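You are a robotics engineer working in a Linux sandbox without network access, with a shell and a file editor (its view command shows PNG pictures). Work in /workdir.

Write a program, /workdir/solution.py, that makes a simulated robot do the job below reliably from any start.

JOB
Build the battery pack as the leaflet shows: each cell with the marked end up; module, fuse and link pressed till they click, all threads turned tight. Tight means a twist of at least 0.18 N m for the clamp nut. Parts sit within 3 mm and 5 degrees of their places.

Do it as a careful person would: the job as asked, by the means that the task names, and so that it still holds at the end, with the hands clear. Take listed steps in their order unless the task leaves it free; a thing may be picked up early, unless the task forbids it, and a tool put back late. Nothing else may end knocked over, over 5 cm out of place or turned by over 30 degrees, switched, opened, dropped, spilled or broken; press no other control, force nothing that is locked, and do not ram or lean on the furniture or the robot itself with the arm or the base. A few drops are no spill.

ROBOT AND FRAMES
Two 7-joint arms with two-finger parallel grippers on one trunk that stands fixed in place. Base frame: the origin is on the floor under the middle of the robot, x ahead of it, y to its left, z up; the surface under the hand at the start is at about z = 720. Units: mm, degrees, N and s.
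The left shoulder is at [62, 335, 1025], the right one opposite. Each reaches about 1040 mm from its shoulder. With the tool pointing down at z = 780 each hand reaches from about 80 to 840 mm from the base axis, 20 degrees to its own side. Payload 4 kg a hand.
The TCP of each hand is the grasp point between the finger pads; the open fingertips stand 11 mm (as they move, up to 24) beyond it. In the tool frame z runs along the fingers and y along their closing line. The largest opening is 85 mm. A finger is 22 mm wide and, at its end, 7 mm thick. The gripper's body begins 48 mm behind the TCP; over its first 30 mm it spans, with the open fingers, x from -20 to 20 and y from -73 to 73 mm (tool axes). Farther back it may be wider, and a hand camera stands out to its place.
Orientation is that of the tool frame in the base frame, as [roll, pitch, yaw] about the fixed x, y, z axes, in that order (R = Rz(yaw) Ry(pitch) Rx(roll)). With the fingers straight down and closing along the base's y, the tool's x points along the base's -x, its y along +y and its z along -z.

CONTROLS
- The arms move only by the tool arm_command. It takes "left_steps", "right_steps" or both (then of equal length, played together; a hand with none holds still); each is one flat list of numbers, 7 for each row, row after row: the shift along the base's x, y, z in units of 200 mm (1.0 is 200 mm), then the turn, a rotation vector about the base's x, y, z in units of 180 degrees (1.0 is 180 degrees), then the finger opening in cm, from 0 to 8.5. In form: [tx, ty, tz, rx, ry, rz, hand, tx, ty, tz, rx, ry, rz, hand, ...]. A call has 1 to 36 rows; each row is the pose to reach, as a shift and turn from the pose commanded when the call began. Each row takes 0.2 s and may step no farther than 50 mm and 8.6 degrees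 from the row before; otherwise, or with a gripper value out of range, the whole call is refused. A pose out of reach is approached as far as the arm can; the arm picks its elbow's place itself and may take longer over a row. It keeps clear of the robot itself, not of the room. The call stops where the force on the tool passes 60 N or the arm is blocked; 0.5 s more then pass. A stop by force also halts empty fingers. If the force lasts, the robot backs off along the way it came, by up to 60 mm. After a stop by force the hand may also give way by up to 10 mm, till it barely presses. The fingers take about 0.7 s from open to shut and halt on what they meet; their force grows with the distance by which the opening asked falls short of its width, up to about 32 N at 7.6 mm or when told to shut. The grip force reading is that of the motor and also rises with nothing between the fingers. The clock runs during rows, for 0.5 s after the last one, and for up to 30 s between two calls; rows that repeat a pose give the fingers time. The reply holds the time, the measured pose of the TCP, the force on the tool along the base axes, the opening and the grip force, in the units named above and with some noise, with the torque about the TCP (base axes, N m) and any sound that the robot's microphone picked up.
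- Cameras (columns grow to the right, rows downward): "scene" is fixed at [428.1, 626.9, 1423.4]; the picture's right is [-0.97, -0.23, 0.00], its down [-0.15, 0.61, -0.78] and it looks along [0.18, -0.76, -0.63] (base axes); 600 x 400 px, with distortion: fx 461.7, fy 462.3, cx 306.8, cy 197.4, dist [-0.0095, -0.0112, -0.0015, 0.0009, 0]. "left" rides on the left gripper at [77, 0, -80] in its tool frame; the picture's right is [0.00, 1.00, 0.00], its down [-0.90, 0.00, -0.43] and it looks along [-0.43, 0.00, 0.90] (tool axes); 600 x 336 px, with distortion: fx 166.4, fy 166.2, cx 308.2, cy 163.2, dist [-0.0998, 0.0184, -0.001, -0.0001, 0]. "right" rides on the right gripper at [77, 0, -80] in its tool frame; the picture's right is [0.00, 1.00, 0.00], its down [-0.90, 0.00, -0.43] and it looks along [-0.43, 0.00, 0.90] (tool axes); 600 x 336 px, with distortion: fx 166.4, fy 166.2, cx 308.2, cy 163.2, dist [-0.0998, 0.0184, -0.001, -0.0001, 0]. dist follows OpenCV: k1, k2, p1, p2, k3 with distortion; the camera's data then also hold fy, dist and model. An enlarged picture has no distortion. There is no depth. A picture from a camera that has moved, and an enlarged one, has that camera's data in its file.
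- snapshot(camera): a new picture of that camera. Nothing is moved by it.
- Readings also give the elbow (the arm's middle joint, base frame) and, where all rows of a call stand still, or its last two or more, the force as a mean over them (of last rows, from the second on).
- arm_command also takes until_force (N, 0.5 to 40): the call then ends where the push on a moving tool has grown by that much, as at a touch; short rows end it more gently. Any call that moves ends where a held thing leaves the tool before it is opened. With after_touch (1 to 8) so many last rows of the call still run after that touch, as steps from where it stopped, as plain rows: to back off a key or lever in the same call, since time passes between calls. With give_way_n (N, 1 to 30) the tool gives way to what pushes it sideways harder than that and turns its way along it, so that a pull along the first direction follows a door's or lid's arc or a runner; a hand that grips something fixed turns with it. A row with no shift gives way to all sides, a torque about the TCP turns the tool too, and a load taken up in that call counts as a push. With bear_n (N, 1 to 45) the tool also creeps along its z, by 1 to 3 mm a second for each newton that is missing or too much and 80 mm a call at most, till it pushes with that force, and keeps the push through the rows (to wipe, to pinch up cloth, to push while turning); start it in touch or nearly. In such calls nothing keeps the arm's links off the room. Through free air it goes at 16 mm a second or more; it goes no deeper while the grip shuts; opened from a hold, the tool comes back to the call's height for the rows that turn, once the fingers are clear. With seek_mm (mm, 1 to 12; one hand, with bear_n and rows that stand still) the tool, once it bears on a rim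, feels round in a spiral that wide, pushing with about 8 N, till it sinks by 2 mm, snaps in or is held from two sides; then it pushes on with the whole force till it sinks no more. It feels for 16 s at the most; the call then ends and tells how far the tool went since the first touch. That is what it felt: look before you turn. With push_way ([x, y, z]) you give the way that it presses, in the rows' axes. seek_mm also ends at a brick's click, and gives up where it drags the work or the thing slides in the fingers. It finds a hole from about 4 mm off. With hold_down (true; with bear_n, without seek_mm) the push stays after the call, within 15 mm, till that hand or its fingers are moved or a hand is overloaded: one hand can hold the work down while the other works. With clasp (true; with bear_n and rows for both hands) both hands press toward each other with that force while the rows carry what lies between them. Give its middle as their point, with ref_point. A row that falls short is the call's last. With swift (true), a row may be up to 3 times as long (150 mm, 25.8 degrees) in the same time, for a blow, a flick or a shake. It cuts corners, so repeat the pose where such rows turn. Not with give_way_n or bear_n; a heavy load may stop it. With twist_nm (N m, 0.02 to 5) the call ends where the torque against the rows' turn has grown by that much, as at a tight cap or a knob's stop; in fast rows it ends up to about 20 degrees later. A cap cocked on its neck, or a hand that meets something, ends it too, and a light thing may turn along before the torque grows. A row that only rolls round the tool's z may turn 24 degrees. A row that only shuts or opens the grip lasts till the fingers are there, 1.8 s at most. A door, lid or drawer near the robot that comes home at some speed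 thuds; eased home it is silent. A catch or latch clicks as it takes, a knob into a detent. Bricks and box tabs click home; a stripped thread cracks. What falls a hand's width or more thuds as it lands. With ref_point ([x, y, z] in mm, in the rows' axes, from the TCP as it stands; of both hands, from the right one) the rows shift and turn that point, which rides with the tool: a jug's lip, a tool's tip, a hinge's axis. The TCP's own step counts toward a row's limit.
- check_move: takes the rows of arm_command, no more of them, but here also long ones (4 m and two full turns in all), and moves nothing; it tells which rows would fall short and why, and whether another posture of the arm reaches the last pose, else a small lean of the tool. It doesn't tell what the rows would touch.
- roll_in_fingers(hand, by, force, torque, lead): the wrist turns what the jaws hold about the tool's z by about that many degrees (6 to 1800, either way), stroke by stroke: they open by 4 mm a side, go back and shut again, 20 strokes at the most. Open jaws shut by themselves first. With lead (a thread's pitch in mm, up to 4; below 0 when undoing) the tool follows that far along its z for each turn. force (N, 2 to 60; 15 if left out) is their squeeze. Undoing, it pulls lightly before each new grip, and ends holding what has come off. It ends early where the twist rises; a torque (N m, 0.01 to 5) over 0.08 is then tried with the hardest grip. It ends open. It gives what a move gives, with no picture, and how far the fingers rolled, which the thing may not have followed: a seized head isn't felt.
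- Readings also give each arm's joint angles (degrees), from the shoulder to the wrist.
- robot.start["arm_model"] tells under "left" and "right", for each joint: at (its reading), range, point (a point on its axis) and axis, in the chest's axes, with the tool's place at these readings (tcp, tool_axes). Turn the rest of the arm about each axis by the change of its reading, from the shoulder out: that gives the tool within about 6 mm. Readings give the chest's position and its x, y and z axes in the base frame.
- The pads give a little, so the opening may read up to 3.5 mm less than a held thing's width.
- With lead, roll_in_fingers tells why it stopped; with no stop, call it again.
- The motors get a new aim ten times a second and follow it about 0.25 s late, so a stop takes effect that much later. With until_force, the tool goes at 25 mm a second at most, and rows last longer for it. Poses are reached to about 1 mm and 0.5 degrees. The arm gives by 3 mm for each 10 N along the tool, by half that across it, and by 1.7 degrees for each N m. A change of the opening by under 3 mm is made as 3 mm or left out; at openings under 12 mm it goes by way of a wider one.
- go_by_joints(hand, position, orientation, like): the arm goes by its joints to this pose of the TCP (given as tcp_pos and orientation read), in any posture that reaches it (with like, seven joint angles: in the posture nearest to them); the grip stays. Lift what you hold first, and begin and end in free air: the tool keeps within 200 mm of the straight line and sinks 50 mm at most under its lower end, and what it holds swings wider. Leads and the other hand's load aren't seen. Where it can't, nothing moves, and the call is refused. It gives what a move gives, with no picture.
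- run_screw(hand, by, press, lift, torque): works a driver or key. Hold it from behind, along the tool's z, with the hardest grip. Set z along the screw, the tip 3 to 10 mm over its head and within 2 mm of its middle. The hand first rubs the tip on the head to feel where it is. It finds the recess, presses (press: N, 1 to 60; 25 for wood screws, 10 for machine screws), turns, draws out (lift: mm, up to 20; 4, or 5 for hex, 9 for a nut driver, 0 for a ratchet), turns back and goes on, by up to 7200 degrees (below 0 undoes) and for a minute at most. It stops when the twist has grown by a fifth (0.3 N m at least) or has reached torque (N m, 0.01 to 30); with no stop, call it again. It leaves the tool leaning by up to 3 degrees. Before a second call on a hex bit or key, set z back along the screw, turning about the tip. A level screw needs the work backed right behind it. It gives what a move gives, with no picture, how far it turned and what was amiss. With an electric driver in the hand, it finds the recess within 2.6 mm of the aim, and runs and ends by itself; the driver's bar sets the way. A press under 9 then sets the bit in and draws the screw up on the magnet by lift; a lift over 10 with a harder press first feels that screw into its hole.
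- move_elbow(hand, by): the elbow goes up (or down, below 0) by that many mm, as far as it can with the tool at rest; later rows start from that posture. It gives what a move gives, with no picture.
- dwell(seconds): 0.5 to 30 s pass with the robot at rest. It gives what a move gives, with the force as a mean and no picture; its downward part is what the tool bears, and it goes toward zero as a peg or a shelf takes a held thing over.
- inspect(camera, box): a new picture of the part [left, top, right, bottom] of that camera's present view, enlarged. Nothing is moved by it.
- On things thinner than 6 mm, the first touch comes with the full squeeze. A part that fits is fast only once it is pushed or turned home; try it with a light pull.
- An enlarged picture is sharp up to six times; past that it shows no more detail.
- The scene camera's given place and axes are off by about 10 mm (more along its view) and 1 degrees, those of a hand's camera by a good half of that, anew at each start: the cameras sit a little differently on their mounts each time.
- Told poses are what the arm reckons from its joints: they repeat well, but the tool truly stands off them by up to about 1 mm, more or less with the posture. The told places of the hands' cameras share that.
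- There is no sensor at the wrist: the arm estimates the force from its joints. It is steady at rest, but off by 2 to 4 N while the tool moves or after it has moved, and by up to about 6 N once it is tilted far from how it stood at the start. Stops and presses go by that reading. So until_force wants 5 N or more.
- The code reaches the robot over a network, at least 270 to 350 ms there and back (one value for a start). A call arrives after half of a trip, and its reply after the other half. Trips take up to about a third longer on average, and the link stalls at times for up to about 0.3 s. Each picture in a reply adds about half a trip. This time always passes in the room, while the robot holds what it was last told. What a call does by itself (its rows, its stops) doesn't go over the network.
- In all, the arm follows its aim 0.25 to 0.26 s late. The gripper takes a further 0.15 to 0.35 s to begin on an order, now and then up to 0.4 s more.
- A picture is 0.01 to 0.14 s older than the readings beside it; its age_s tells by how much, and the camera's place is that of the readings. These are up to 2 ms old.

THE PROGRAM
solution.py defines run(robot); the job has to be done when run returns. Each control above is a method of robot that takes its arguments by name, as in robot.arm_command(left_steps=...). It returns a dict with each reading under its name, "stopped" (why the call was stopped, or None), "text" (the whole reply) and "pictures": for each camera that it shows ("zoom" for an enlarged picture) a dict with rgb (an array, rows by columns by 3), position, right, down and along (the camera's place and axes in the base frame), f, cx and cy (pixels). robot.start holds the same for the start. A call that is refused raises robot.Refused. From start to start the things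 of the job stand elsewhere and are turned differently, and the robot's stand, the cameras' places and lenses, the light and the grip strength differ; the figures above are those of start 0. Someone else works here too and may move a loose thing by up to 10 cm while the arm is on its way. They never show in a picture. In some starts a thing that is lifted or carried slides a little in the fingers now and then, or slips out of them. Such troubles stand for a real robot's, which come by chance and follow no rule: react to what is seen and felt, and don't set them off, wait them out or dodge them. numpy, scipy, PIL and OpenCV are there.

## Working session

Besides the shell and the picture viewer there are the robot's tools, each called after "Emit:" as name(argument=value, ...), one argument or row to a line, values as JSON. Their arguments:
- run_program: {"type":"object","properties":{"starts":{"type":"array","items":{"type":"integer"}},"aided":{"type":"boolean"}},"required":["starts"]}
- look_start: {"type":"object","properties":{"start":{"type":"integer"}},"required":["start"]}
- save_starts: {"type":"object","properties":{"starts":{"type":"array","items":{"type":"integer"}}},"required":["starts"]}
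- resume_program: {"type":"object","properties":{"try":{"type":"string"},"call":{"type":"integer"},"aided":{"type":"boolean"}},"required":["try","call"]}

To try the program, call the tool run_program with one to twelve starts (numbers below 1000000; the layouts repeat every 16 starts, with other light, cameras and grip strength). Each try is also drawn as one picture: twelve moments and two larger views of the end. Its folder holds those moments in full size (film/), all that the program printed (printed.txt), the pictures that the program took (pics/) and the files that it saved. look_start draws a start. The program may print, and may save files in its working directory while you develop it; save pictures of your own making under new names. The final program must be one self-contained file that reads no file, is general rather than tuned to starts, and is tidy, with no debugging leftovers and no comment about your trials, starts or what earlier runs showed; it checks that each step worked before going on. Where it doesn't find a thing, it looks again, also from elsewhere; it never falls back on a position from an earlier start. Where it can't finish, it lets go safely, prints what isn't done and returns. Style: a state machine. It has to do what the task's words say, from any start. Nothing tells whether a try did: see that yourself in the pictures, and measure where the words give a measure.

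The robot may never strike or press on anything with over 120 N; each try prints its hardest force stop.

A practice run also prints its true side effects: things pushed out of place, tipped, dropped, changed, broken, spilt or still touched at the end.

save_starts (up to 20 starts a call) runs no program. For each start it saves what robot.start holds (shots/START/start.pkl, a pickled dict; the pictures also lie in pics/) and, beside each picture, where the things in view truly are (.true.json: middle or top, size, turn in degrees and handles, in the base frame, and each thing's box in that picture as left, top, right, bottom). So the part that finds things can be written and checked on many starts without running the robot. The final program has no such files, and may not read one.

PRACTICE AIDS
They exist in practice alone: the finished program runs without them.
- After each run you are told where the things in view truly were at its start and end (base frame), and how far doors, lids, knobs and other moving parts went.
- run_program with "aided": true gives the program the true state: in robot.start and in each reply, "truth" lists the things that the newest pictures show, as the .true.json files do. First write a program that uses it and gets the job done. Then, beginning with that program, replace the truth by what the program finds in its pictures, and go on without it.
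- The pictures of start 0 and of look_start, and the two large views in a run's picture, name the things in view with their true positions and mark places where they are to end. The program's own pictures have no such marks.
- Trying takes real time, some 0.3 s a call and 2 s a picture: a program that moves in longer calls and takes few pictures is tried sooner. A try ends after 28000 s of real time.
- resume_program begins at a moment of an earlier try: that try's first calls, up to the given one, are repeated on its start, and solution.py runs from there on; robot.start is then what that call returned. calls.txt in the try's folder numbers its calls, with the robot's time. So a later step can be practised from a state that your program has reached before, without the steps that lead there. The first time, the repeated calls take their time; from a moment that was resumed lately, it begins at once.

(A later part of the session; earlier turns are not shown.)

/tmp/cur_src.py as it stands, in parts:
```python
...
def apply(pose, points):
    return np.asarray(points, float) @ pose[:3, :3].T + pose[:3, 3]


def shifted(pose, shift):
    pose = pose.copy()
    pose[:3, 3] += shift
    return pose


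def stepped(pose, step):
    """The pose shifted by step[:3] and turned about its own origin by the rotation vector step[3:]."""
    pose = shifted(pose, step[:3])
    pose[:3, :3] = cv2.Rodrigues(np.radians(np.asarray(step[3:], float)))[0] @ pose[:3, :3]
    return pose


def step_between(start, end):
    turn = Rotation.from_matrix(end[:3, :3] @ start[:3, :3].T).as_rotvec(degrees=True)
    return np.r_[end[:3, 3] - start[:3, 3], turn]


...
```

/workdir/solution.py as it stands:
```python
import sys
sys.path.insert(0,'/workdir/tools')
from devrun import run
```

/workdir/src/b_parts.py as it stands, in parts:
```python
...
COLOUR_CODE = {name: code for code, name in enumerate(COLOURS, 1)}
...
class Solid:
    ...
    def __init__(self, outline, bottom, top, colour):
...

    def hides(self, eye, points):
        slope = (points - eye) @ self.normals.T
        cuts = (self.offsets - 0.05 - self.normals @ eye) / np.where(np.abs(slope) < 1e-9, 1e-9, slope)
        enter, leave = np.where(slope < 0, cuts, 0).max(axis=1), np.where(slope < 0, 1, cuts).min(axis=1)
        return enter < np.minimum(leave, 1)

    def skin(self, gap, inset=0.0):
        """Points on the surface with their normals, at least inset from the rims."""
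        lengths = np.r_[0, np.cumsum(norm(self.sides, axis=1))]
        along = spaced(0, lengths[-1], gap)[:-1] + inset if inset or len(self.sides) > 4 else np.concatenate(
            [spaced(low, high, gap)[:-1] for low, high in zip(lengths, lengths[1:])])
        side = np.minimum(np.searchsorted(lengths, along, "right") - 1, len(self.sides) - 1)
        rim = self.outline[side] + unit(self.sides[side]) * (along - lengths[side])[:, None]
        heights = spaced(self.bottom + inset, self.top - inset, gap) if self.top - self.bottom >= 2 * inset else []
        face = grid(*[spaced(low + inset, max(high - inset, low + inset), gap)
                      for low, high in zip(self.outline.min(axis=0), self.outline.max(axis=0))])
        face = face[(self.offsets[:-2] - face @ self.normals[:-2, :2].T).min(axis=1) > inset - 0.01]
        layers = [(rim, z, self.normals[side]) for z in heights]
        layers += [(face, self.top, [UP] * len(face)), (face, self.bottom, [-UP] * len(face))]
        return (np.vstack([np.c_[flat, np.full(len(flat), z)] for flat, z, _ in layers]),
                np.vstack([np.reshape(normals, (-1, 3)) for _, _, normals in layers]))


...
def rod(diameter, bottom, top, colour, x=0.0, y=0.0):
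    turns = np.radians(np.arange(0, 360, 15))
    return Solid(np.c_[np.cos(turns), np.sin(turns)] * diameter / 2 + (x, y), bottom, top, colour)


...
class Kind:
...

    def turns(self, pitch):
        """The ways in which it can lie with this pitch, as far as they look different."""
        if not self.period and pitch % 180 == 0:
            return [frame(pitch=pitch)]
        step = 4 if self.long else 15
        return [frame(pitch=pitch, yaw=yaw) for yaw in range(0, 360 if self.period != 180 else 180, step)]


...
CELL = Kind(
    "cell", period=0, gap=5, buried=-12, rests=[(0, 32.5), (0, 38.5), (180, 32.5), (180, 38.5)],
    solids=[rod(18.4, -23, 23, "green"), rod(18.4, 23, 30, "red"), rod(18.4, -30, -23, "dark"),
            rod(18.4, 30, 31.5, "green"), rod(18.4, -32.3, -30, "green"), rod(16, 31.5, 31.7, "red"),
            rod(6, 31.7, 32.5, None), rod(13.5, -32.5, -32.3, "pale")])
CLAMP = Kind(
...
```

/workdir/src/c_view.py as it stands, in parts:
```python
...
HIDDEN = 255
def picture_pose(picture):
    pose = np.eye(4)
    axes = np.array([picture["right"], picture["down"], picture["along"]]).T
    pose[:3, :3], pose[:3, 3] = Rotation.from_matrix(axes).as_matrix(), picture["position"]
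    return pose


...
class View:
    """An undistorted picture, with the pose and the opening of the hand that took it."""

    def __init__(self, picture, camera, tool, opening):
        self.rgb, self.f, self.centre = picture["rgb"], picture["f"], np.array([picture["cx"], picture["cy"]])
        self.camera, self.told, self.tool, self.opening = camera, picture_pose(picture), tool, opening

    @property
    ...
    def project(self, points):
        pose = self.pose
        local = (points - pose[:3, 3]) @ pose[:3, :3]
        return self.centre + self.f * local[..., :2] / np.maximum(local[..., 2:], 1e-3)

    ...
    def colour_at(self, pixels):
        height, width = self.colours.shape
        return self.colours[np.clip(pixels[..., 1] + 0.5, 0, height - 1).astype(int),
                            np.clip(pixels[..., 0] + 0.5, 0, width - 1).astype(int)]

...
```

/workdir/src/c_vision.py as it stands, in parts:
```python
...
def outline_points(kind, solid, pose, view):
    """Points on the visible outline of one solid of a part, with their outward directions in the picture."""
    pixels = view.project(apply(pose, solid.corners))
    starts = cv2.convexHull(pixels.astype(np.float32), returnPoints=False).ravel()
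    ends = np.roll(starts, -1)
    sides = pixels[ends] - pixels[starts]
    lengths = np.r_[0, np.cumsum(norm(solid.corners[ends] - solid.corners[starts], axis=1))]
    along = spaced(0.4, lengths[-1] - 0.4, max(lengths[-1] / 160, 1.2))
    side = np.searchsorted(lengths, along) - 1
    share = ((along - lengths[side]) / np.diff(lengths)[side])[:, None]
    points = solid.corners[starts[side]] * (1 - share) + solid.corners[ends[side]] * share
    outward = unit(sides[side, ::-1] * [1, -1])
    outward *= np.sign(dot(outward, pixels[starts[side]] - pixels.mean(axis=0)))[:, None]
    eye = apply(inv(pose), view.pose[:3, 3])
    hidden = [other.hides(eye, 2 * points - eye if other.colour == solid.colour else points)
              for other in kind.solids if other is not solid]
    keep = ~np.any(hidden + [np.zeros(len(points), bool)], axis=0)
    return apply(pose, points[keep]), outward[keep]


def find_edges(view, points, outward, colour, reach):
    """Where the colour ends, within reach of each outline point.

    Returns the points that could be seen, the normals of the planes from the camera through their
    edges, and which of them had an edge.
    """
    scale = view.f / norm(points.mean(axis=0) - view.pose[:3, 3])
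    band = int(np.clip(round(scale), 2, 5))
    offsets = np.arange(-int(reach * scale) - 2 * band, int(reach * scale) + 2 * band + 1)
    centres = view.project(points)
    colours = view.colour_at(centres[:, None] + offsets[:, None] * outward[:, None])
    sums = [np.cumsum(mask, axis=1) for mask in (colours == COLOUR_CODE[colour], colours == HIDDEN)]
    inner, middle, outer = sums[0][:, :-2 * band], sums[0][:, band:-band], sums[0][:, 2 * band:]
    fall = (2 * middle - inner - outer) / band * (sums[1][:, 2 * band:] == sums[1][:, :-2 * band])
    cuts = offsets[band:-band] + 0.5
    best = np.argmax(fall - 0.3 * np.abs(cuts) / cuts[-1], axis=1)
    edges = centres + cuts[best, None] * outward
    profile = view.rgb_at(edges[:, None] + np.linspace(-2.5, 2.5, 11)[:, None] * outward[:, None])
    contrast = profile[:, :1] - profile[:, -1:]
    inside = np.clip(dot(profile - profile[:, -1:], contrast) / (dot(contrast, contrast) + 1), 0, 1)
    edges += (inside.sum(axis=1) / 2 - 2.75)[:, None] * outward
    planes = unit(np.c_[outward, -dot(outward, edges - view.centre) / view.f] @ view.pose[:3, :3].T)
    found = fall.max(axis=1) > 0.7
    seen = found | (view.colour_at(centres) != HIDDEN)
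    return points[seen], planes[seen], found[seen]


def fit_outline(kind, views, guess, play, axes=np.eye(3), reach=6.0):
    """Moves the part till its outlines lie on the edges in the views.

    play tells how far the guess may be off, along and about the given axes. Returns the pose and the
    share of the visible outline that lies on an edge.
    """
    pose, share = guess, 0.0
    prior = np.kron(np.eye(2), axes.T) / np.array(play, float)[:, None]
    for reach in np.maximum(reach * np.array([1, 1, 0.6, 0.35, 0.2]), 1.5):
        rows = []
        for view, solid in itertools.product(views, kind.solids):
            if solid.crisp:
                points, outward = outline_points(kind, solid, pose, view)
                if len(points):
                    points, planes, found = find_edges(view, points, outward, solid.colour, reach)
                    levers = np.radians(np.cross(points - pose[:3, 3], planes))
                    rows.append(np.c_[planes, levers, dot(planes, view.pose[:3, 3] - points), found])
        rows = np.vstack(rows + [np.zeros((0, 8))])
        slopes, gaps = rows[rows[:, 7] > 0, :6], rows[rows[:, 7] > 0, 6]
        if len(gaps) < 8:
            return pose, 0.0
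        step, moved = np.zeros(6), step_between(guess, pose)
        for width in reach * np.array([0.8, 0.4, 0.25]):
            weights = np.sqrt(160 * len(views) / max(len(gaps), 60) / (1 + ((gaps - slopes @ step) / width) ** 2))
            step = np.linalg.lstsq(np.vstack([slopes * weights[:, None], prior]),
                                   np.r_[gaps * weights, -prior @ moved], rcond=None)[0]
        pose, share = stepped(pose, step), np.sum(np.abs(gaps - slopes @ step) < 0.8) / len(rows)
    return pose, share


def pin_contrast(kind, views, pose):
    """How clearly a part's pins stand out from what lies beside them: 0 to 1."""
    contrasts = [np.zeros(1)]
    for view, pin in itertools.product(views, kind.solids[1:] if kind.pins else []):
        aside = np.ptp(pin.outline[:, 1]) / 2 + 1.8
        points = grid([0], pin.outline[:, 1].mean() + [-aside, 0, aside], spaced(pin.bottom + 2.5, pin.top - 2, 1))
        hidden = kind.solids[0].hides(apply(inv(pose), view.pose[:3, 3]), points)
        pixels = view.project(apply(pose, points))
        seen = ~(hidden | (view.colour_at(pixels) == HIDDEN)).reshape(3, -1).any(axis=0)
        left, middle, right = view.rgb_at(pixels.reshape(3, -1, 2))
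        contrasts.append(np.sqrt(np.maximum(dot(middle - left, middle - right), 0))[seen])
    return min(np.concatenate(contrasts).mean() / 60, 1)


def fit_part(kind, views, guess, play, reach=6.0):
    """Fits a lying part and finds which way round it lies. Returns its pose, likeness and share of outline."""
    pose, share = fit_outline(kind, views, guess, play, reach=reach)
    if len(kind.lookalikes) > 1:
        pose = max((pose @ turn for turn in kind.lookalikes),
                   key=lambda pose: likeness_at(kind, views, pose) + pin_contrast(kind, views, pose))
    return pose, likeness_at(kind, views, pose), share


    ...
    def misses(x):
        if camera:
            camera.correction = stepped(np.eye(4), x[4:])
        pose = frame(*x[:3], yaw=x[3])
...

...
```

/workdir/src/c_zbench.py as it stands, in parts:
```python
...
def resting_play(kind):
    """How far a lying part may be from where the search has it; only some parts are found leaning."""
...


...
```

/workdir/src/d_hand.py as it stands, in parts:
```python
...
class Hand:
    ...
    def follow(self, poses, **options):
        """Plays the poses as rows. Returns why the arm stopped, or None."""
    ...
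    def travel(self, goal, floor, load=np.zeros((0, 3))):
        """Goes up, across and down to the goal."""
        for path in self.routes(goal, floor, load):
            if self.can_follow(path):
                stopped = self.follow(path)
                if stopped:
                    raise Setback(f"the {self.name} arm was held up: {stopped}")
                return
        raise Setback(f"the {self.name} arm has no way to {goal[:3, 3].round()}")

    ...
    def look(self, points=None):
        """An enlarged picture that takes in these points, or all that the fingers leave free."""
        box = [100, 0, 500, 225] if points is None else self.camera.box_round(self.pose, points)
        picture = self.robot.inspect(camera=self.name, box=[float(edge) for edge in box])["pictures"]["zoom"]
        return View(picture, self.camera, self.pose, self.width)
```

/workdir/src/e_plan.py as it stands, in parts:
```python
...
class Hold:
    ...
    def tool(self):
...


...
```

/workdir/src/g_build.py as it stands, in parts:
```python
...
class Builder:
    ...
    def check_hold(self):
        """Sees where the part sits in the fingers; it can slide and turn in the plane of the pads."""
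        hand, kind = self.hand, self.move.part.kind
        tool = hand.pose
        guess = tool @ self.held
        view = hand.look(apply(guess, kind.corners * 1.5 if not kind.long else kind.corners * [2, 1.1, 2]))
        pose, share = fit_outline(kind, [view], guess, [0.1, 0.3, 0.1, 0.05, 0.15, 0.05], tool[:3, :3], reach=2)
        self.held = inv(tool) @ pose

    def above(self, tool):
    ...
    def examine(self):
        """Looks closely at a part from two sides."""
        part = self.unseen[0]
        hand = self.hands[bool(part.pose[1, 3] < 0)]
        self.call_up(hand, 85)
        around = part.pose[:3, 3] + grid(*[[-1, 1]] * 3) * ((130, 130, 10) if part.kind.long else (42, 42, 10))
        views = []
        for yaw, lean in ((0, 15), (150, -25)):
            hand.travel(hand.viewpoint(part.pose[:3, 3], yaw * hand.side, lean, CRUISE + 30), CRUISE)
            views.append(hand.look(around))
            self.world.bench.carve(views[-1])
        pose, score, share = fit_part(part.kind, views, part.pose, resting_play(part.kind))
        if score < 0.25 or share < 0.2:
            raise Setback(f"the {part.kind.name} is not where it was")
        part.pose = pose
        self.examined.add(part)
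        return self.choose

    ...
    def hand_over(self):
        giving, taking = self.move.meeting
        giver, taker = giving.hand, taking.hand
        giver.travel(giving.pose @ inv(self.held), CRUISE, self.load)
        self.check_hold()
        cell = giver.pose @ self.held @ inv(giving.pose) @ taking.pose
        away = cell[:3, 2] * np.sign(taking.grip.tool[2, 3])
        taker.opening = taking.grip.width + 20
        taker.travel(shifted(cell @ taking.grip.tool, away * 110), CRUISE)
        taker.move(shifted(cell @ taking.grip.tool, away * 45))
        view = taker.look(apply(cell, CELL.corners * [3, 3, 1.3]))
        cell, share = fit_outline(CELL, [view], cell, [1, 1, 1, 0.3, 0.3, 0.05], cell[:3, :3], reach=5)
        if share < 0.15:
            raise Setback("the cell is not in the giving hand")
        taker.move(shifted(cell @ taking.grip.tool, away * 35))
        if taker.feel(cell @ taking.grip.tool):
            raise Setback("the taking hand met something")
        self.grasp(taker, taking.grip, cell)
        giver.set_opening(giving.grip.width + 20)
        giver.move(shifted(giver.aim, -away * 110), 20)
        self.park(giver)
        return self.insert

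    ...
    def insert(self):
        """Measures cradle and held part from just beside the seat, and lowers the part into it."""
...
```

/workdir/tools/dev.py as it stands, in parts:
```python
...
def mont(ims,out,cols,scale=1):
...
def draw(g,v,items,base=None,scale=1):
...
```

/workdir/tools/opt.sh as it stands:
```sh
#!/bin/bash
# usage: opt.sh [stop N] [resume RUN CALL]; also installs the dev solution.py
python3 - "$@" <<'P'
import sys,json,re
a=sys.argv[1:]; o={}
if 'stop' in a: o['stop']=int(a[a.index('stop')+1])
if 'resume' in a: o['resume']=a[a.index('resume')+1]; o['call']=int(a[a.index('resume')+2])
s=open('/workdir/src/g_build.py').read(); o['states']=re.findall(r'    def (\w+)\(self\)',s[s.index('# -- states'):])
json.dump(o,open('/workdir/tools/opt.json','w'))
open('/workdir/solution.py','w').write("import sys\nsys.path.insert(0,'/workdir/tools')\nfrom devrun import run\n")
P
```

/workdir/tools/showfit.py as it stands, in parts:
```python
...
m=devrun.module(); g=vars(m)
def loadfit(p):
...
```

View /tmp/fit.png

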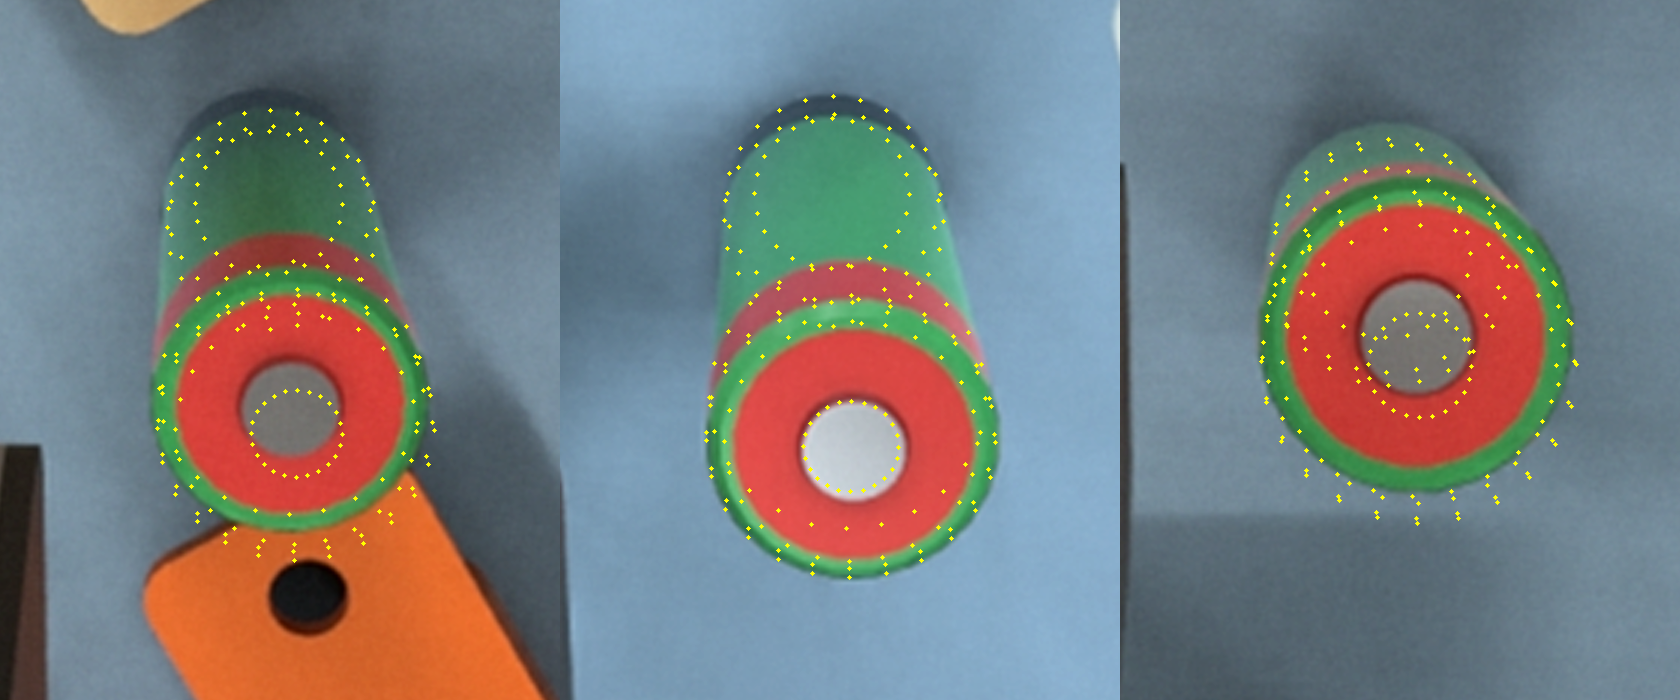

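```bash
cd /workdir; python3 - <<'E'
p='src/c_vision.py'; s=open(p).read()
a=s.index('def fit_outline('); b=s.index('def pin_contrast(')
s=s[:a]+'''def outlines(kind, views, pose):
    """For each view and each solid of a clear colour: the view, the outline's points and directions, the colour."""
    found = [(view, *outline_points(kind, solid, pose, view), solid.colour)
             for view in views for solid in kind.solids if solid.crisp]
    return [outline for outline in found if len(outline[1])]


def snap_outline(kind, views, guess, spread):
    """Of many poses spread round the guess, the one with most of its outline near an edge of its colour."""
    pose, best = guess, np.zeros(6)
    for narrowing, band in ((1.0, 1.3), (0.35, 0.9), (0.12, 0.6)):
        tries = np.vstack([best, best + narrowing * np.random.default_rng(0).normal(size=(1200, 6))])
        steps, found = (tries - best) @ spread, outlines(kind, views, pose)
        every = 1 + sum(len(outline[1]) for outline in found) // 300
        hits = [np.zeros((len(steps), 1))]
        for view, points, outward, colour in found:
            points, outward = points[::every], outward[::every]
            pixels = view.project(points + steps[:, None, :3] + np.cross(np.radians(steps[:, None, 3:]), points - pose[:3, 3]))
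            across = outward * max(band * view.f / norm(pose[:3, 3] - view.pose[:3, 3]), 1.5)
            inner, outer = view.colour_at(pixels - across), view.colour_at(pixels + across)
            hits.append((inner == COLOUR_CODE[colour]) & (outer != COLOUR_CODE[colour]) & (outer != HIDDEN))
        winner = np.argmax(np.hstack(hits).mean(axis=1) - 0.012 * dot(tries, tries))
        pose, best = stepped(pose, steps[winner]), tries[winner]
    return pose


def fit_outline(kind, views, guess, play, axes=np.eye(3), reach=2.0):
    """Moves the part till its outlines lie on the edges in the views.

    play tells how far the guess may be off, along and about the given axes. Returns the pose and the
    share of the visible outline that lies on an edge.
    """
    spread = np.kron(np.eye(2), axes.T) * np.array(play, float)[:, None]
    pose, prior, share = snap_outline(kind, views, guess, spread), inv(spread).T, 0.0
    for reach in np.maximum(reach * np.array([1, 1, 0.6, 0.35, 0.2]), 1.2):
        rows = [np.zeros((0, 8))]
        for view, points, outward, colour in outlines(kind, views, pose):
            points, planes, found = find_edges(view, points, outward, colour, reach)
            levers = np.radians(np.cross(points - pose[:3, 3], planes))
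            rows.append(np.c_[planes, levers, dot(planes, view.pose[:3, 3] - points), found])
        rows = np.vstack(rows)
        slopes, gaps = rows[rows[:, 7] > 0, :6], rows[rows[:, 7] > 0, 6]
        if len(gaps) < 8:
            return pose, 0.0
        step, moved = np.zeros(6), step_between(guess, pose)
        for width in reach * np.array([0.8, 0.4, 0.25]):
            weights = np.sqrt(160 * len(views) / max(len(gaps), 60) / (1 + ((gaps - slopes @ step) / width) ** 2))
            step = np.linalg.lstsq(np.vstack([slopes * weights[:, None], prior]),
                                   np.r_[gaps * weights, -prior @ moved], rcond=None)[0]
        pose, share = stepped(pose, step), np.sum(np.abs(gaps - slopes @ step) < 0.8) / len(rows)
    return pose, share


'''+s[b:]
s=s.replace('def fit_part(kind, views, guess, play, reach=6.0):','def fit_part(kind, views, guess, play, reach=2.0):')
open(p,'w').write(s)
p='src/b_parts.py'; s=open(p).read()
s=s.replace('rod(16, 31.5, 31.7, "red")','rod(15.3, 31.5, 31.7, "red")').replace('rod(6, 31.7, 32.5, None)','rod(6.4, 31.7, 32.5, None)')
open(p,'w').write(s)
p='src/c_view.py'; s=open(p).read()
s=s.replace('def __init__(self, picture, camera, tool, opening):','def __init__(self, picture, camera, opening):')
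s=s.replace('''        self.camera, self.told, self.tool, self.opening = camera, picture_pose(picture), tool, opening
''','''        self.camera, self.told, self.opening = camera, picture_pose(picture), opening
        self.tool = self.told @ inv(camera.told)
''')
open(p,'w').write(s)
p='src/d_hand.py'; s=open(p).read()
s=s.replace('return View(picture, self.camera, self.pose, self.width)','return View(picture, self.camera, self.width)')
s=s.replace('stopped = self.follow(path)\n','stopped = self.follow(path + [goal] * 2)\n')
open(p,'w').write(s)
p='src/g_build.py'; s=open(p).read()
s=s.replace('''        tool = hand.pose
        guess = tool @ self.held
        view = hand.look(apply(guess, kind.corners * 1.5 if not kind.long else kind.corners * [2, 1.1, 2]))
        pose, share = fit_outline(kind, [view], guess, [0.1, 0.3, 0.1, 0.05, 0.15, 0.05], tool[:3, :3], reach=2)
        self.held = inv(tool) @ pose
''','''        view = hand.look(apply(hand.pose @ self.held, kind.corners * ([2, 1.1, 2] if kind.long else 1.5)))
        pose, share = fit_outline(kind, [view], view.tool @ self.held, [0.15, 0.5, 0.15, 0.05, 0.15, 0.05], view.tool[:3, :3])
        self.held = inv(view.tool) @ pose
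''')
s=s.replace("cell[:3, :3], reach=5)","cell[:3, :3])")
s=s.replace("pose, score, share = fit_part(part.kind, views, part.pose, resting_play(part.kind))","pose, score, share = fit_part(part.kind, views, part.pose, resting_play(part.kind), reach=4)")
open(p,'w').write(s)
E
cat > /tmp/t1.py <<'E'
import sys,time; sys.path.insert(0,'/workdir/tools')
from showfit import *
import cv2
ims=[]; rng=np.random.default_rng(1)
for tag in ('79_p1','98_p2','118_p3','87_o2','106_o4','126_o6'):
    d=loadfit(glob.glob(f'/workdir/runs/015*/fits/{tag}*.pkl')[0]); v=d['views'][0]; v.tool=v.told@m.inv(v.camera.told)
    if 'p' in tag:
        R=[]; t=time.time()
        for i in range(12):
            gs=m.shifted(d['guess'],np.r_[rng.normal(size=2)*3,0]); P,sh=m.fit_outline(m.CELL,[v],gs,d['play']); R.append(np.r_[P[:2,3]-d['r'][0][:2,3],sh])
        print(tag,np.mean(R,0),np.std(R,0),(time.time()-t)/12,'err',P[:3,3]-d['truth']['centre'])
    else:
        ax=d['a'][0]
        for play in([1,1,1,.05,.15,.05],[4,1,4,.05,5,.05]):
            P,sh=m.fit_outline(m.CELL,[v],d['guess'],play,ax); st=m.step_between(d['guess'],P); print(tag,play,np.r_[st[:3]@ax,st[3:]@ax],round(sh,2),'err',P[:3,3]-d['truth']['centre'])
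    im=dev.draw(g,v,[],scale=2)
    for s in m.CELL.solids:
        if s.crisp:
            for q in (v.project(m.outline_points(m.CELL,s,P,v)[0])+.5)*2-.5: cv2.circle(im,tuple(int(x) for x in q),1,(255,255,0),-1)
    c=((v.project(P[None,:3,3])[0]+.5)*2).astype(int)
    ims.append(np.clip(im[max(c[1]-200,0):c[1]+260,c[0]-200:c[0]+200]*1.3,0,255))
dev.mont(ims,'/tmp/fit.png',3)
E
python3 /tmp/t1.py
```

```text
79_p1 [0.44 1.49 0.52] [0.39 1.05 0.01] 0.057313621044158936 err [ 0.9  -0.24  0.12]
98_p2 [0.01 0.16 0.66] [0.01 0.02 0.  ] 0.06091982126235962 err [ 0.23 -0.2   0.32]
118_p3 [ 0.33 -0.    0.62] [0.03 0.01 0.01] 0.05907972653706869 err [-0.69 -0.58  0.13]
87_o2 [1, 1, 1, 0.05, 0.15, 0.05] [-0.67  1.2   0.49  0.   -0.05  0.  ] 0.38 err [ 1.18 -2.71 -1.32]
87_o2 [4, 1, 4, 0.05, 5, 0.05] [ 0.48  0.95  0.92 -0.   -3.   -0.  ] 0.74 err [ 1.35 -1.47 -1.43]
106_o4 [1, 1, 1, 0.05, 0.15, 0.05] [-1.36  1.35 -0.51  0.01 -0.03  0.  ] 0.36 err [-3.3  -1.06 -0.33]
106_o4 [4, 1, 4, 0.05, 5, 0.05] [-2.64  0.97  3.37  0.   -2.96  0.  ] 0.43 err [-3.33 -0.58 -4.41]
126_o6 [1, 1, 1, 0.05, 0.15, 0.05] [-1.16  1.1  -0.71  0.01 -0.    0.  ] 0.41 err [-2.66 -0.66 -0.33]
126_o6 [4, 1, 4, 0.05, 5, 0.05] [-2.75  0.78  0.17  0.   -6.35  0.  ] 0.58 err [-3.27  0.13 -1.89]
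```

View /tmp/fit.png

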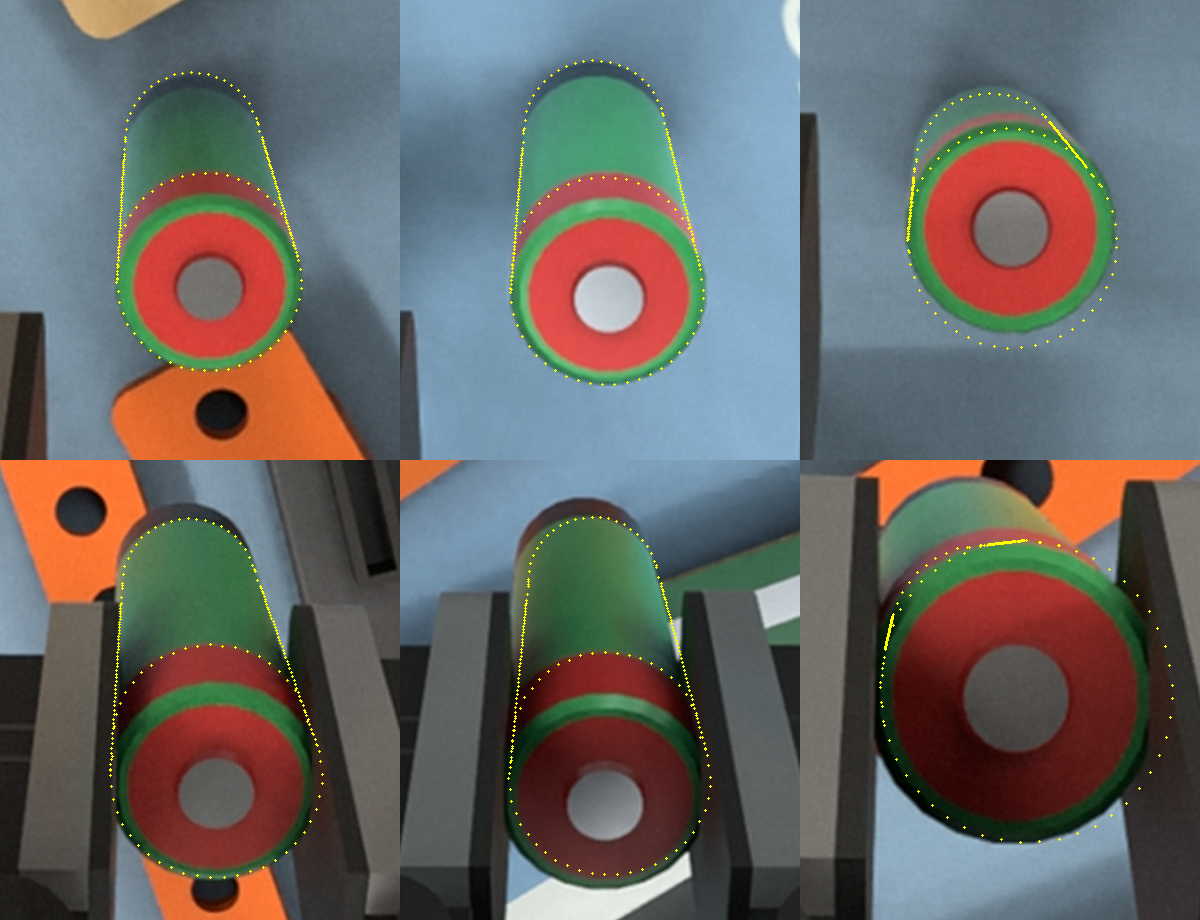

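```bash
cd /workdir; python3 - <<'E'
p='src/b_parts.py'; s=open(p).read()
a=s.index('    def hides(self'); b=s.index('    def skin(self')
s=s[:a]+'''    def entry(self, eye, rays):
        """After how many of its lengths each ray from the eye enters the solid; infinite if it misses."""
        slope = rays @ self.normals.T
        cuts = (self.offsets - self.normals @ eye) / np.where(np.abs(slope) < 1e-9, 1e-9, slope)
        enter, leave = np.where(slope < 0, cuts, 0).max(axis=1), np.where(slope < 0, np.inf, cuts).min(axis=1)
        return np.where(enter < leave, enter, np.inf)

'''+s[b:]
s=s.replace('''    def turns(self, pitch):''','''    def colours_along(self, eye, rays):
        """The code of the colour that each ray from the eye meets first; 0 for none."""
        entries = [np.full(len(rays), 1e9)] + [solid.entry(eye, rays) for solid in self.solids]
        return np.array([0] + [COLOUR_CODE.get(solid.colour, 0) for solid in self.solids])[np.argmin(entries, axis=0)]

    def turns(self, pitch):''')
open(p,'w').write(s)
p='src/c_vision.py'; s=open(p).read()
a=s.index('    eye = apply(inv(pose), view.pose[:3, 3])\n    hidden = [other'); b=s.index('def find_edges')
s=s[:a]+'''    camera = inv(pose) @ view.pose
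    aside = 0.4 * outward @ camera[:3, :2].T
    inner, outer = kind.colours_along(camera[:3, 3], np.vstack([points - aside, points + aside]) - camera[:3, 3]).reshape(2, -1)
    keep = (inner == COLOUR_CODE[solid.colour]) & (outer != inner)
    return apply(pose, points[keep]), outward[keep]


'''+s[b:]
s=s.replace('''        hidden = kind.solids[0].hides(apply(inv(pose), view.pose[:3, 3]), points)
''','''        eye = apply(inv(pose), view.pose[:3, 3])
        hidden = kind.solids[0].entry(eye, points - eye) < 1
''')
open(p,'w').write(s)
E
grep -n "hides" src/*.py; python3 /tmp/t1.py
```

```text
79_p1 [0.46 1.66 0.7 ] [0.   0.01 0.  ] 0.08114383618036906 err [ 0.78 -0.41  0.12]
98_p2 [-0.01  0.15  0.87] [0.   0.01 0.  ] 0.08522687355677287 err [ 0.21 -0.22  0.32]
118_p3 [1.51 0.2  0.68] [0.01 0.   0.  ] 0.07298443714777629 err [ 0.45 -0.39  0.13]
87_o2 [1, 1, 1, 0.05, 0.15, 0.05] [ 0.94  0.71  1.49  0.   -0.02  0.  ] 0.78 err [ 1.31 -0.84 -1.87]
87_o2 [4, 1, 4, 0.05, 5, 0.05] [-0.28  0.95  1.9  -0.   -1.55 -0.  ] 0.75 err [ 1.19 -1.93 -2.58]
106_o4 [1, 1, 1, 0.05, 0.15, 0.05] [ 0.33  0.31  0.3  -0.   -0.01 -0.  ] 0.52 err [-1.19 -1.22 -0.71]
106_o4 [4, 1, 4, 0.05, 5, 0.05] [-0.57  0.45 -0.04 -0.   -1.89 -0.  ] 0.49 err [-2.06 -0.8  -0.6 ]
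126_o6 [1, 1, 1, 0.05, 0.15, 0.05] [ 0.62  0.07  1.13 -0.   -0.01 -0.  ] 0.47 err [-0.03 -1.15 -1.04]
126_o6 [4, 1, 4, 0.05, 5, 0.05] [-3.1   0.19  0.07 -0.   -6.81 -0.  ] 0.77 err [-3.24  0.82 -1.97]
```

View /tmp/fit.png

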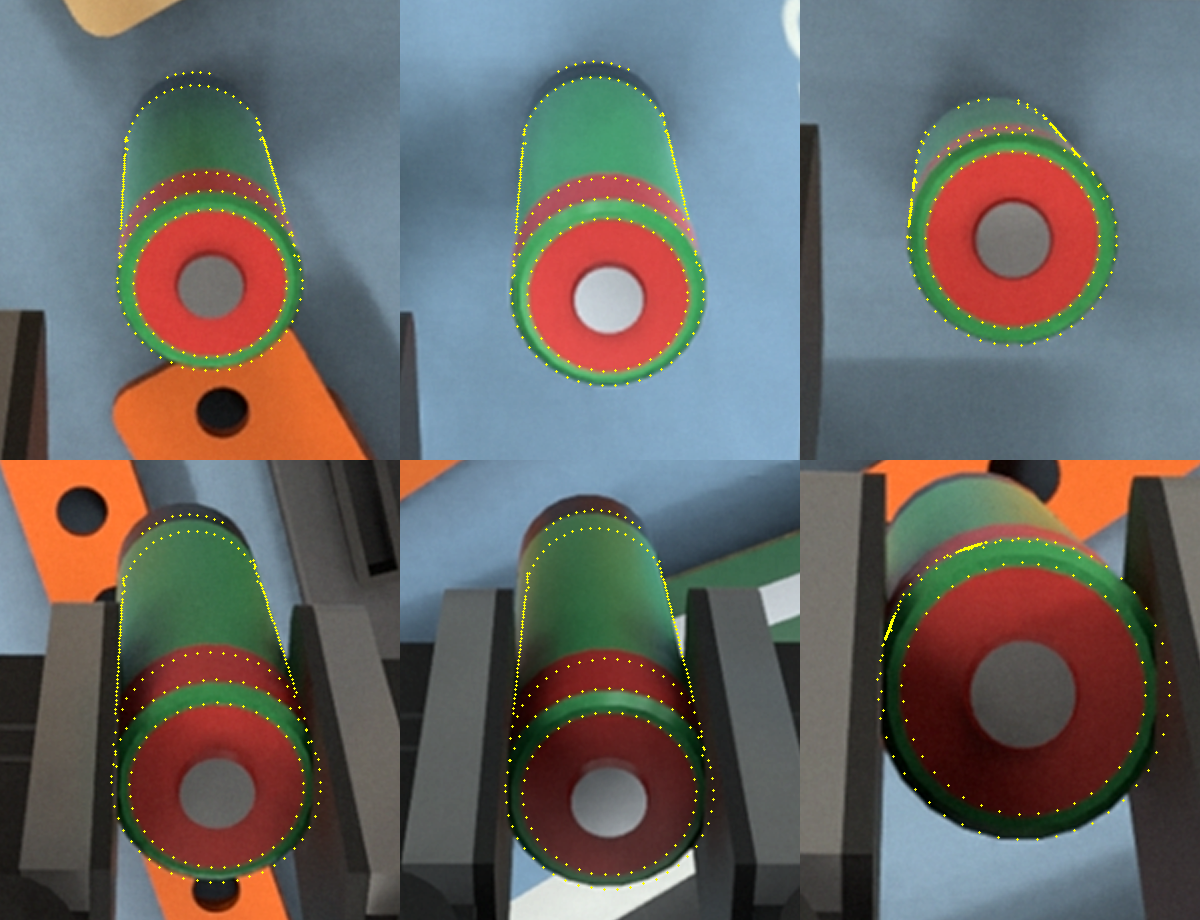

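```bash
cd /workdir; cat tools/t_find.py | head -60; cat tools/t_world.py; sed -i 's/rod(18.4, -32.3, -30, "green")/rod(18.4, -32.3, -30, None)/' src/b_parts.py; tools/opt.sh; cat tools/opt.json
```

```text
import sys,time; sys.path.insert(0,'/workdir/tools')
from dev import *
load_src(globals())
cal=pickle.load(open('/workdir/tools/cal.pkl','rb'))
def load(p):
    H,V,T=survey(globals(),p)
    for n,h in H.items(): h.camera.correction,h.camera.gain,cr=cal[p,n]
    return H,[v for v in V if v.kind=='wide'],T,cr
NAMES={CELL:'pack cell',CLAMP:'cell clamp',STRIP:'contact strip',NUT:'clamp nut',MODULE:'guard module',FUSE:'pack fuse',LINK:'arming link'}
def topmap(b,parts=()):
    im=np.zeros((200,420,3),np.uint8)
    def put(P,c):
        u=((520-P[:,1])/3).astype(int); v=((920-P[:,0])/3).astype(int); ok=(u>=0)&(u<419)&(v>=0)&(v<199)
        for du in(0,1):
            for dv in(0,1): im[v[ok]+dv,u[ok]+du]=c[ok] if isinstance(c,np.ndarray) else c
    put(b.mat,(40,60,90)); F=np.vstack([b.boards,b.wood[np.argsort(b.wood[:,2])]])
    put(F,cv2.applyColorMap(np.clip((F[:,2]-720)*5,0,255).astype(np.uint8),cv2.COLORMAP_JET)[:,0,::-1])
    for p in parts: put(p.points,(255,255,255))
    return im
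if __name__=='__main__':
  ims=[]
  for p in SURVEYS[int(sys.argv[1]):int(sys.argv[2])]:
    H,W,T,cr=load(p); t=time.time(); b=Bench(W); t0=t; print(p[-3:],end=''); parts=[Part(CRADLE,cr)]
    for kind,n in NAMES.items():
        t=time.time(); tt=[x for x in T if x['name']==n]
        f=find_loose(kind,W,b,parts,len(tt)); s=''
        for sc,part in f[:len(tt)+1]:
            pose=part.pose; c=apply(pose,(kind.corners.min(0)+kind.corners.max(0))/2)
            x=min(tt,key=lambda x:norm(np.array(x['centre'][:2])-c[:2]))
            d=norm(np.array(x['centre'])-c); s+='|%.0f'%(100*sc)+(' d%.0f'%d if d>3 else '')
            e=angle(pose[:3,2],UP)-x['tilt']
            if abs(e)>3: s+=' t%.0f'%e
            if kind.period:
                a=heading(pose)-90 if not kind.pins else np.degrees(np.arctan2(-pose[1,2],-pose[0,2]))-90
                per=180 if kind in(CLAMP,STRIP) else 360; a=(a-x['yaw']+per/2)%per-per/2
                if abs(a)>2.5: s+=' y%.0f'%a
        print('',n.split()[-1],s,end='')
        parts+=[q for _,q in f[:len(tt)]]
    print(' %.0fs'%(time.time()-t0)); ims.append(topmap(b,parts))
  mont(ims,'/workdir/v/a.png',4)
import sys; sys.path.insert(0,'/workdir/tools')
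from t_find import *
out={}
for p in SURVEYS:
    H,W,T,cr=load(p); b=Bench(W); parts=[Part(CRADLE,cr)]
    for kind,n in NAMES.items():
        tt=[x for x in T if x['name']==n]; parts+=[q for _,q in find_loose(kind,W,b,parts,len(tt))[:len(tt)]]
    out[int(p.split('start')[1])%16]=(p,b.__dict__,[(q.kind.name,q.pose) for q in parts])
pickle.dump(out,open('/workdir/tools/world.pkl','wb'))
{"states": ["unfold", "survey", "choose", "examine", "fetch", "hand_over", "set_down", "draw_cradle", "insert", "tighten", "press", "release", "recover", "finish"]}
```

Emit:
run_program(
  starts=[3,2,6],
  aided=true,
)

```text
start 3: the program ran to its end; ended at 274 s after 158 calls; force stops 0; side effects: bp cell5 is still touched; picture: runs/016_start3/film.png
truly, at the start (base frame, mm): pack cradle middle [667.0, -118.0, 765.0], turned -94.0 degrees; pack cell middle [515.0, 192.0, 752.0], turned 98.0 degrees; pack cell middle [720.0, 234.0, 752.0], turned 165.0 degrees; pack cell middle [615.0, 173.0, 758.0], turned -90.0 degrees; pack cell middle [665.0, 173.0, 758.0], turned -90.0 degrees; pack cell middle [560.0, 204.0, 752.0], turned -67.0 degrees; pack cell middle [665.0, 127.0, 758.0], turned -90.0 degrees; pack cell middle [599.0, 39.0, 752.0], turned 169.0 degrees; pack cell middle [729.0, 66.0, 752.0], turned -22.0 degrees; cell clamp middle [585.0, -100.0, 726.0], turned -90.0 degrees; contact strip middle [514.0, -54.0, 738.0], turned 77.0 degrees; clamp nut middle [538.0, -366.0, 727.0], turned 120.0 degrees; clamp nut middle [732.0, -376.0, 727.0], turned 13.0 degrees; guard module middle [517.0, -296.0, 729.0], turned -166.0 degrees; pack fuse middle [580.0, -298.0, 724.0], turned 38.0 degrees; arming link middle [716.0, -488.0, 726.0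], turned 43.0 degrees
truly, at the end (base frame, mm): pack cradle middle [667.0, -118.0, 765.0], turned -94.0 degrees; pack cell middle [684.0, -179.0, 764.0], turned 19.0 degrees; pack cell middle [720.0, 234.0, 752.0], turned 165.0 degrees; pack cell middle [690.0, -84.0, 764.0], turned -48.0 degrees; pack cell middle [665.0, 173.0, 758.0], turned -90.0 degrees; pack cell middle [560.0, 204.0, 752.0], turned -67.0 degrees; pack cell middle [620.0, -53.0, 864.0], turned -48.0 degrees; pack cell middle [693.0, -36.0, 764.0], turned -179.0 degrees; pack cell middle [687.0, -132.0, 764.0], turned -56.0 degrees; cell clamp middle [585.0, -100.0, 726.0], turned -90.0 degrees; contact strip middle [514.0, -54.0, 738.0], turned 77.0 degrees; clamp nut middle [538.0, -366.0, 727.0], turned 120.0 degrees; clamp nut middle [732.0, -376.0, 727.0], turned 13.0 degrees; guard module middle [517.0, -296.0, 729.0], turned -166.0 degrees; pack fuse middle [580.0, -298.0, 724.0], turned 38.0 degrees; arming link middle [716.0, -488.0, 726.0], turned 43.0 degrees
Setback in insert: the cradle is not where it was

start 2: the program ran to its end; ended at 139 s after 86 calls; force stops 0; side effects: bp cell6 is still touched; picture: runs/016_start2/film.png
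truly, at the start (base frame, mm): pack cradle middle [740.0, 0.0, 765.0], turned -90.0 degrees; pack cell middle [635.0, 364.0, 752.0], turned 20.0 degrees; pack cell middle [775.0, 344.0, 752.0], turned 59.0 degrees; pack cell middle [561.0, 203.0, 752.0], turned 141.0 degrees; pack cell middle [715.0, 273.0, 758.0], turned -90.0 degrees; pack cell middle [603.0, 262.0, 752.0], turned -129.0 degrees; pack cell middle [715.0, 227.0, 758.0], turned -90.0 degrees; pack cell middle [568.0, 160.0, 752.0], turned 141.0 degrees; pack cell middle [773.0, 165.0, 752.0], turned -95.0 degrees; cell clamp middle [650.0, -5.0, 726.0], turned -95.0 degrees; contact strip middle [547.0, 7.0, 738.0], turned -86.0 degrees; clamp nut middle [626.0, -210.0, 727.0], turned -107.0 degrees; clamp nut middle [533.0, -215.0, 727.0], turned 153.0 degrees; guard module middle [628.0, -338.0, 729.0], turned -96.0 degrees; pack fuse middle [702.0, -377.0, 724.0], turned -12.0 degrees; arming link middle [765.0, -219.0, 726.0], turned 128.0 degrees
truly, at the end (base frame, mm): pack cradle middle [740.0, 0.0, 765.0], turned -90.0 degrees; pack cell middle [635.0, 364.0, 752.0], turned 20.0 degrees; pack cell middle [775.0, 344.0, 752.0], turned 59.0 degrees; pack cell middle [561.0, 203.0, 752.0], turned 141.0 degrees; pack cell middle [715.0, 273.0, 758.0], turned -90.0 degrees; pack cell middle [603.0, 262.0, 752.0], turned -129.0 degrees; pack cell middle [715.0, 227.0, 758.0], turned -90.0 degrees; pack cell middle [680.0, 84.0, 864.0], turned 126.0 degrees; pack cell middle [773.0, 165.0, 752.0], turned -95.0 degrees; cell clamp middle [650.0, -5.0, 726.0], turned -95.0 degrees; contact strip middle [547.0, 7.0, 738.0], turned -86.0 degrees; clamp nut middle [626.0, -210.0, 727.0], turned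 -107.0 degrees; clamp nut middle [533.0, -215.0, 727.0], turned 153.0 degrees; guard module middle [628.0, -338.0, 729.0], turned -96.0 degrees; pack fuse middle [702.0, -377.0, 724.0], turned -12.0 degrees; arming link middle [765.0, -219.0, 726.0], turned 128.0 degrees
Setback in insert: the cradle is not where it was

start 6: the program ran to its end; ended at 149 s after 87 calls; force stops 0; side effects: bp cell6 is still touched; picture: runs/016_start6/film.png
truly, at the start (base frame, mm): pack cradle middle [731.0, 85.0, 765.0], turned -89.0 degrees; pack cell middle [559.0, 329.0, 752.0], turned -148.0 degrees; pack cell middle [776.0, 438.0, 752.0], turned -122.0 degrees; pack cell middle [581.0, 419.0, 752.0], turned -151.0 degrees; pack cell middle [711.0, 353.0, 758.0], turned -91.0 degrees; pack cell middle [602.0, 317.0, 752.0], turned 117.0 degrees; pack cell middle [710.0, 307.0, 758.0], turned -91.0 degrees; pack cell middle [547.0, 258.0, 752.0], turned 81.0 degrees; pack cell middle [778.0, 244.0, 752.0], turned -109.0 degrees; cell clamp middle [635.0, 100.0, 726.0], turned -90.0 degrees; contact strip middle [569.0, 113.0, 734.0], turned -116.0 degrees; clamp nut middle [759.0, -270.0, 727.0], turned 168.0 degrees; clamp nut middle [642.0, -124.0, 727.0], turned 84.0 degrees; guard module middle [616.0, -57.0, 729.0], turned 38.0 degrees; pack fuse middle [554.0, -58.0, 724.0], turned -21.0 degrees; arming link middle [594.0, -194.0, 726.0], turned 25.0 degrees
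truly, at the end (base frame, mm): pack cradle middle [731.0, 85.0, 765.0], turned -89.0 degrees; pack cell middle [559.0, 329.0, 752.0], turned -148.0 degrees; pack cell middle [776.0, 438.0, 752.0], turned -122.0 degrees; pack cell middle [581.0, 419.0, 752.0], turned -151.0 degrees; pack cell middle [711.0, 353.0, 758.0], turned -91.0 degrees; pack cell middle [602.0, 317.0, 752.0], turned 117.0 degrees; pack cell middle [710.0, 307.0, 758.0], turned -91.0 degrees; pack cell middle [548.0, 257.0, 812.0], turned 81.0 degrees; pack cell middle [778.0, 244.0, 752.0], turned -109.0 degrees; cell clamp middle [635.0, 100.0, 726.0], turned -90.0 degrees; contact strip middle [569.0, 113.0, 734.0], turned -116.0 degrees; clamp nut middle [759.0, -270.0, 727.0], turned 168.0 degrees; clamp nut middle [642.0, -124.0, 727.0], turned 84.0 degrees; guard module middle [616.0, -57.0, 729.0], turned 38.0 degrees; pack fuse middle [554.0, -58.0, 724.0], turned -21.0 degrees; arming link middle [594.0, -194.0, 726.0], turned 25.0 degrees
Setback in insert: the left arm has no way to [645. 165. 898.]
```

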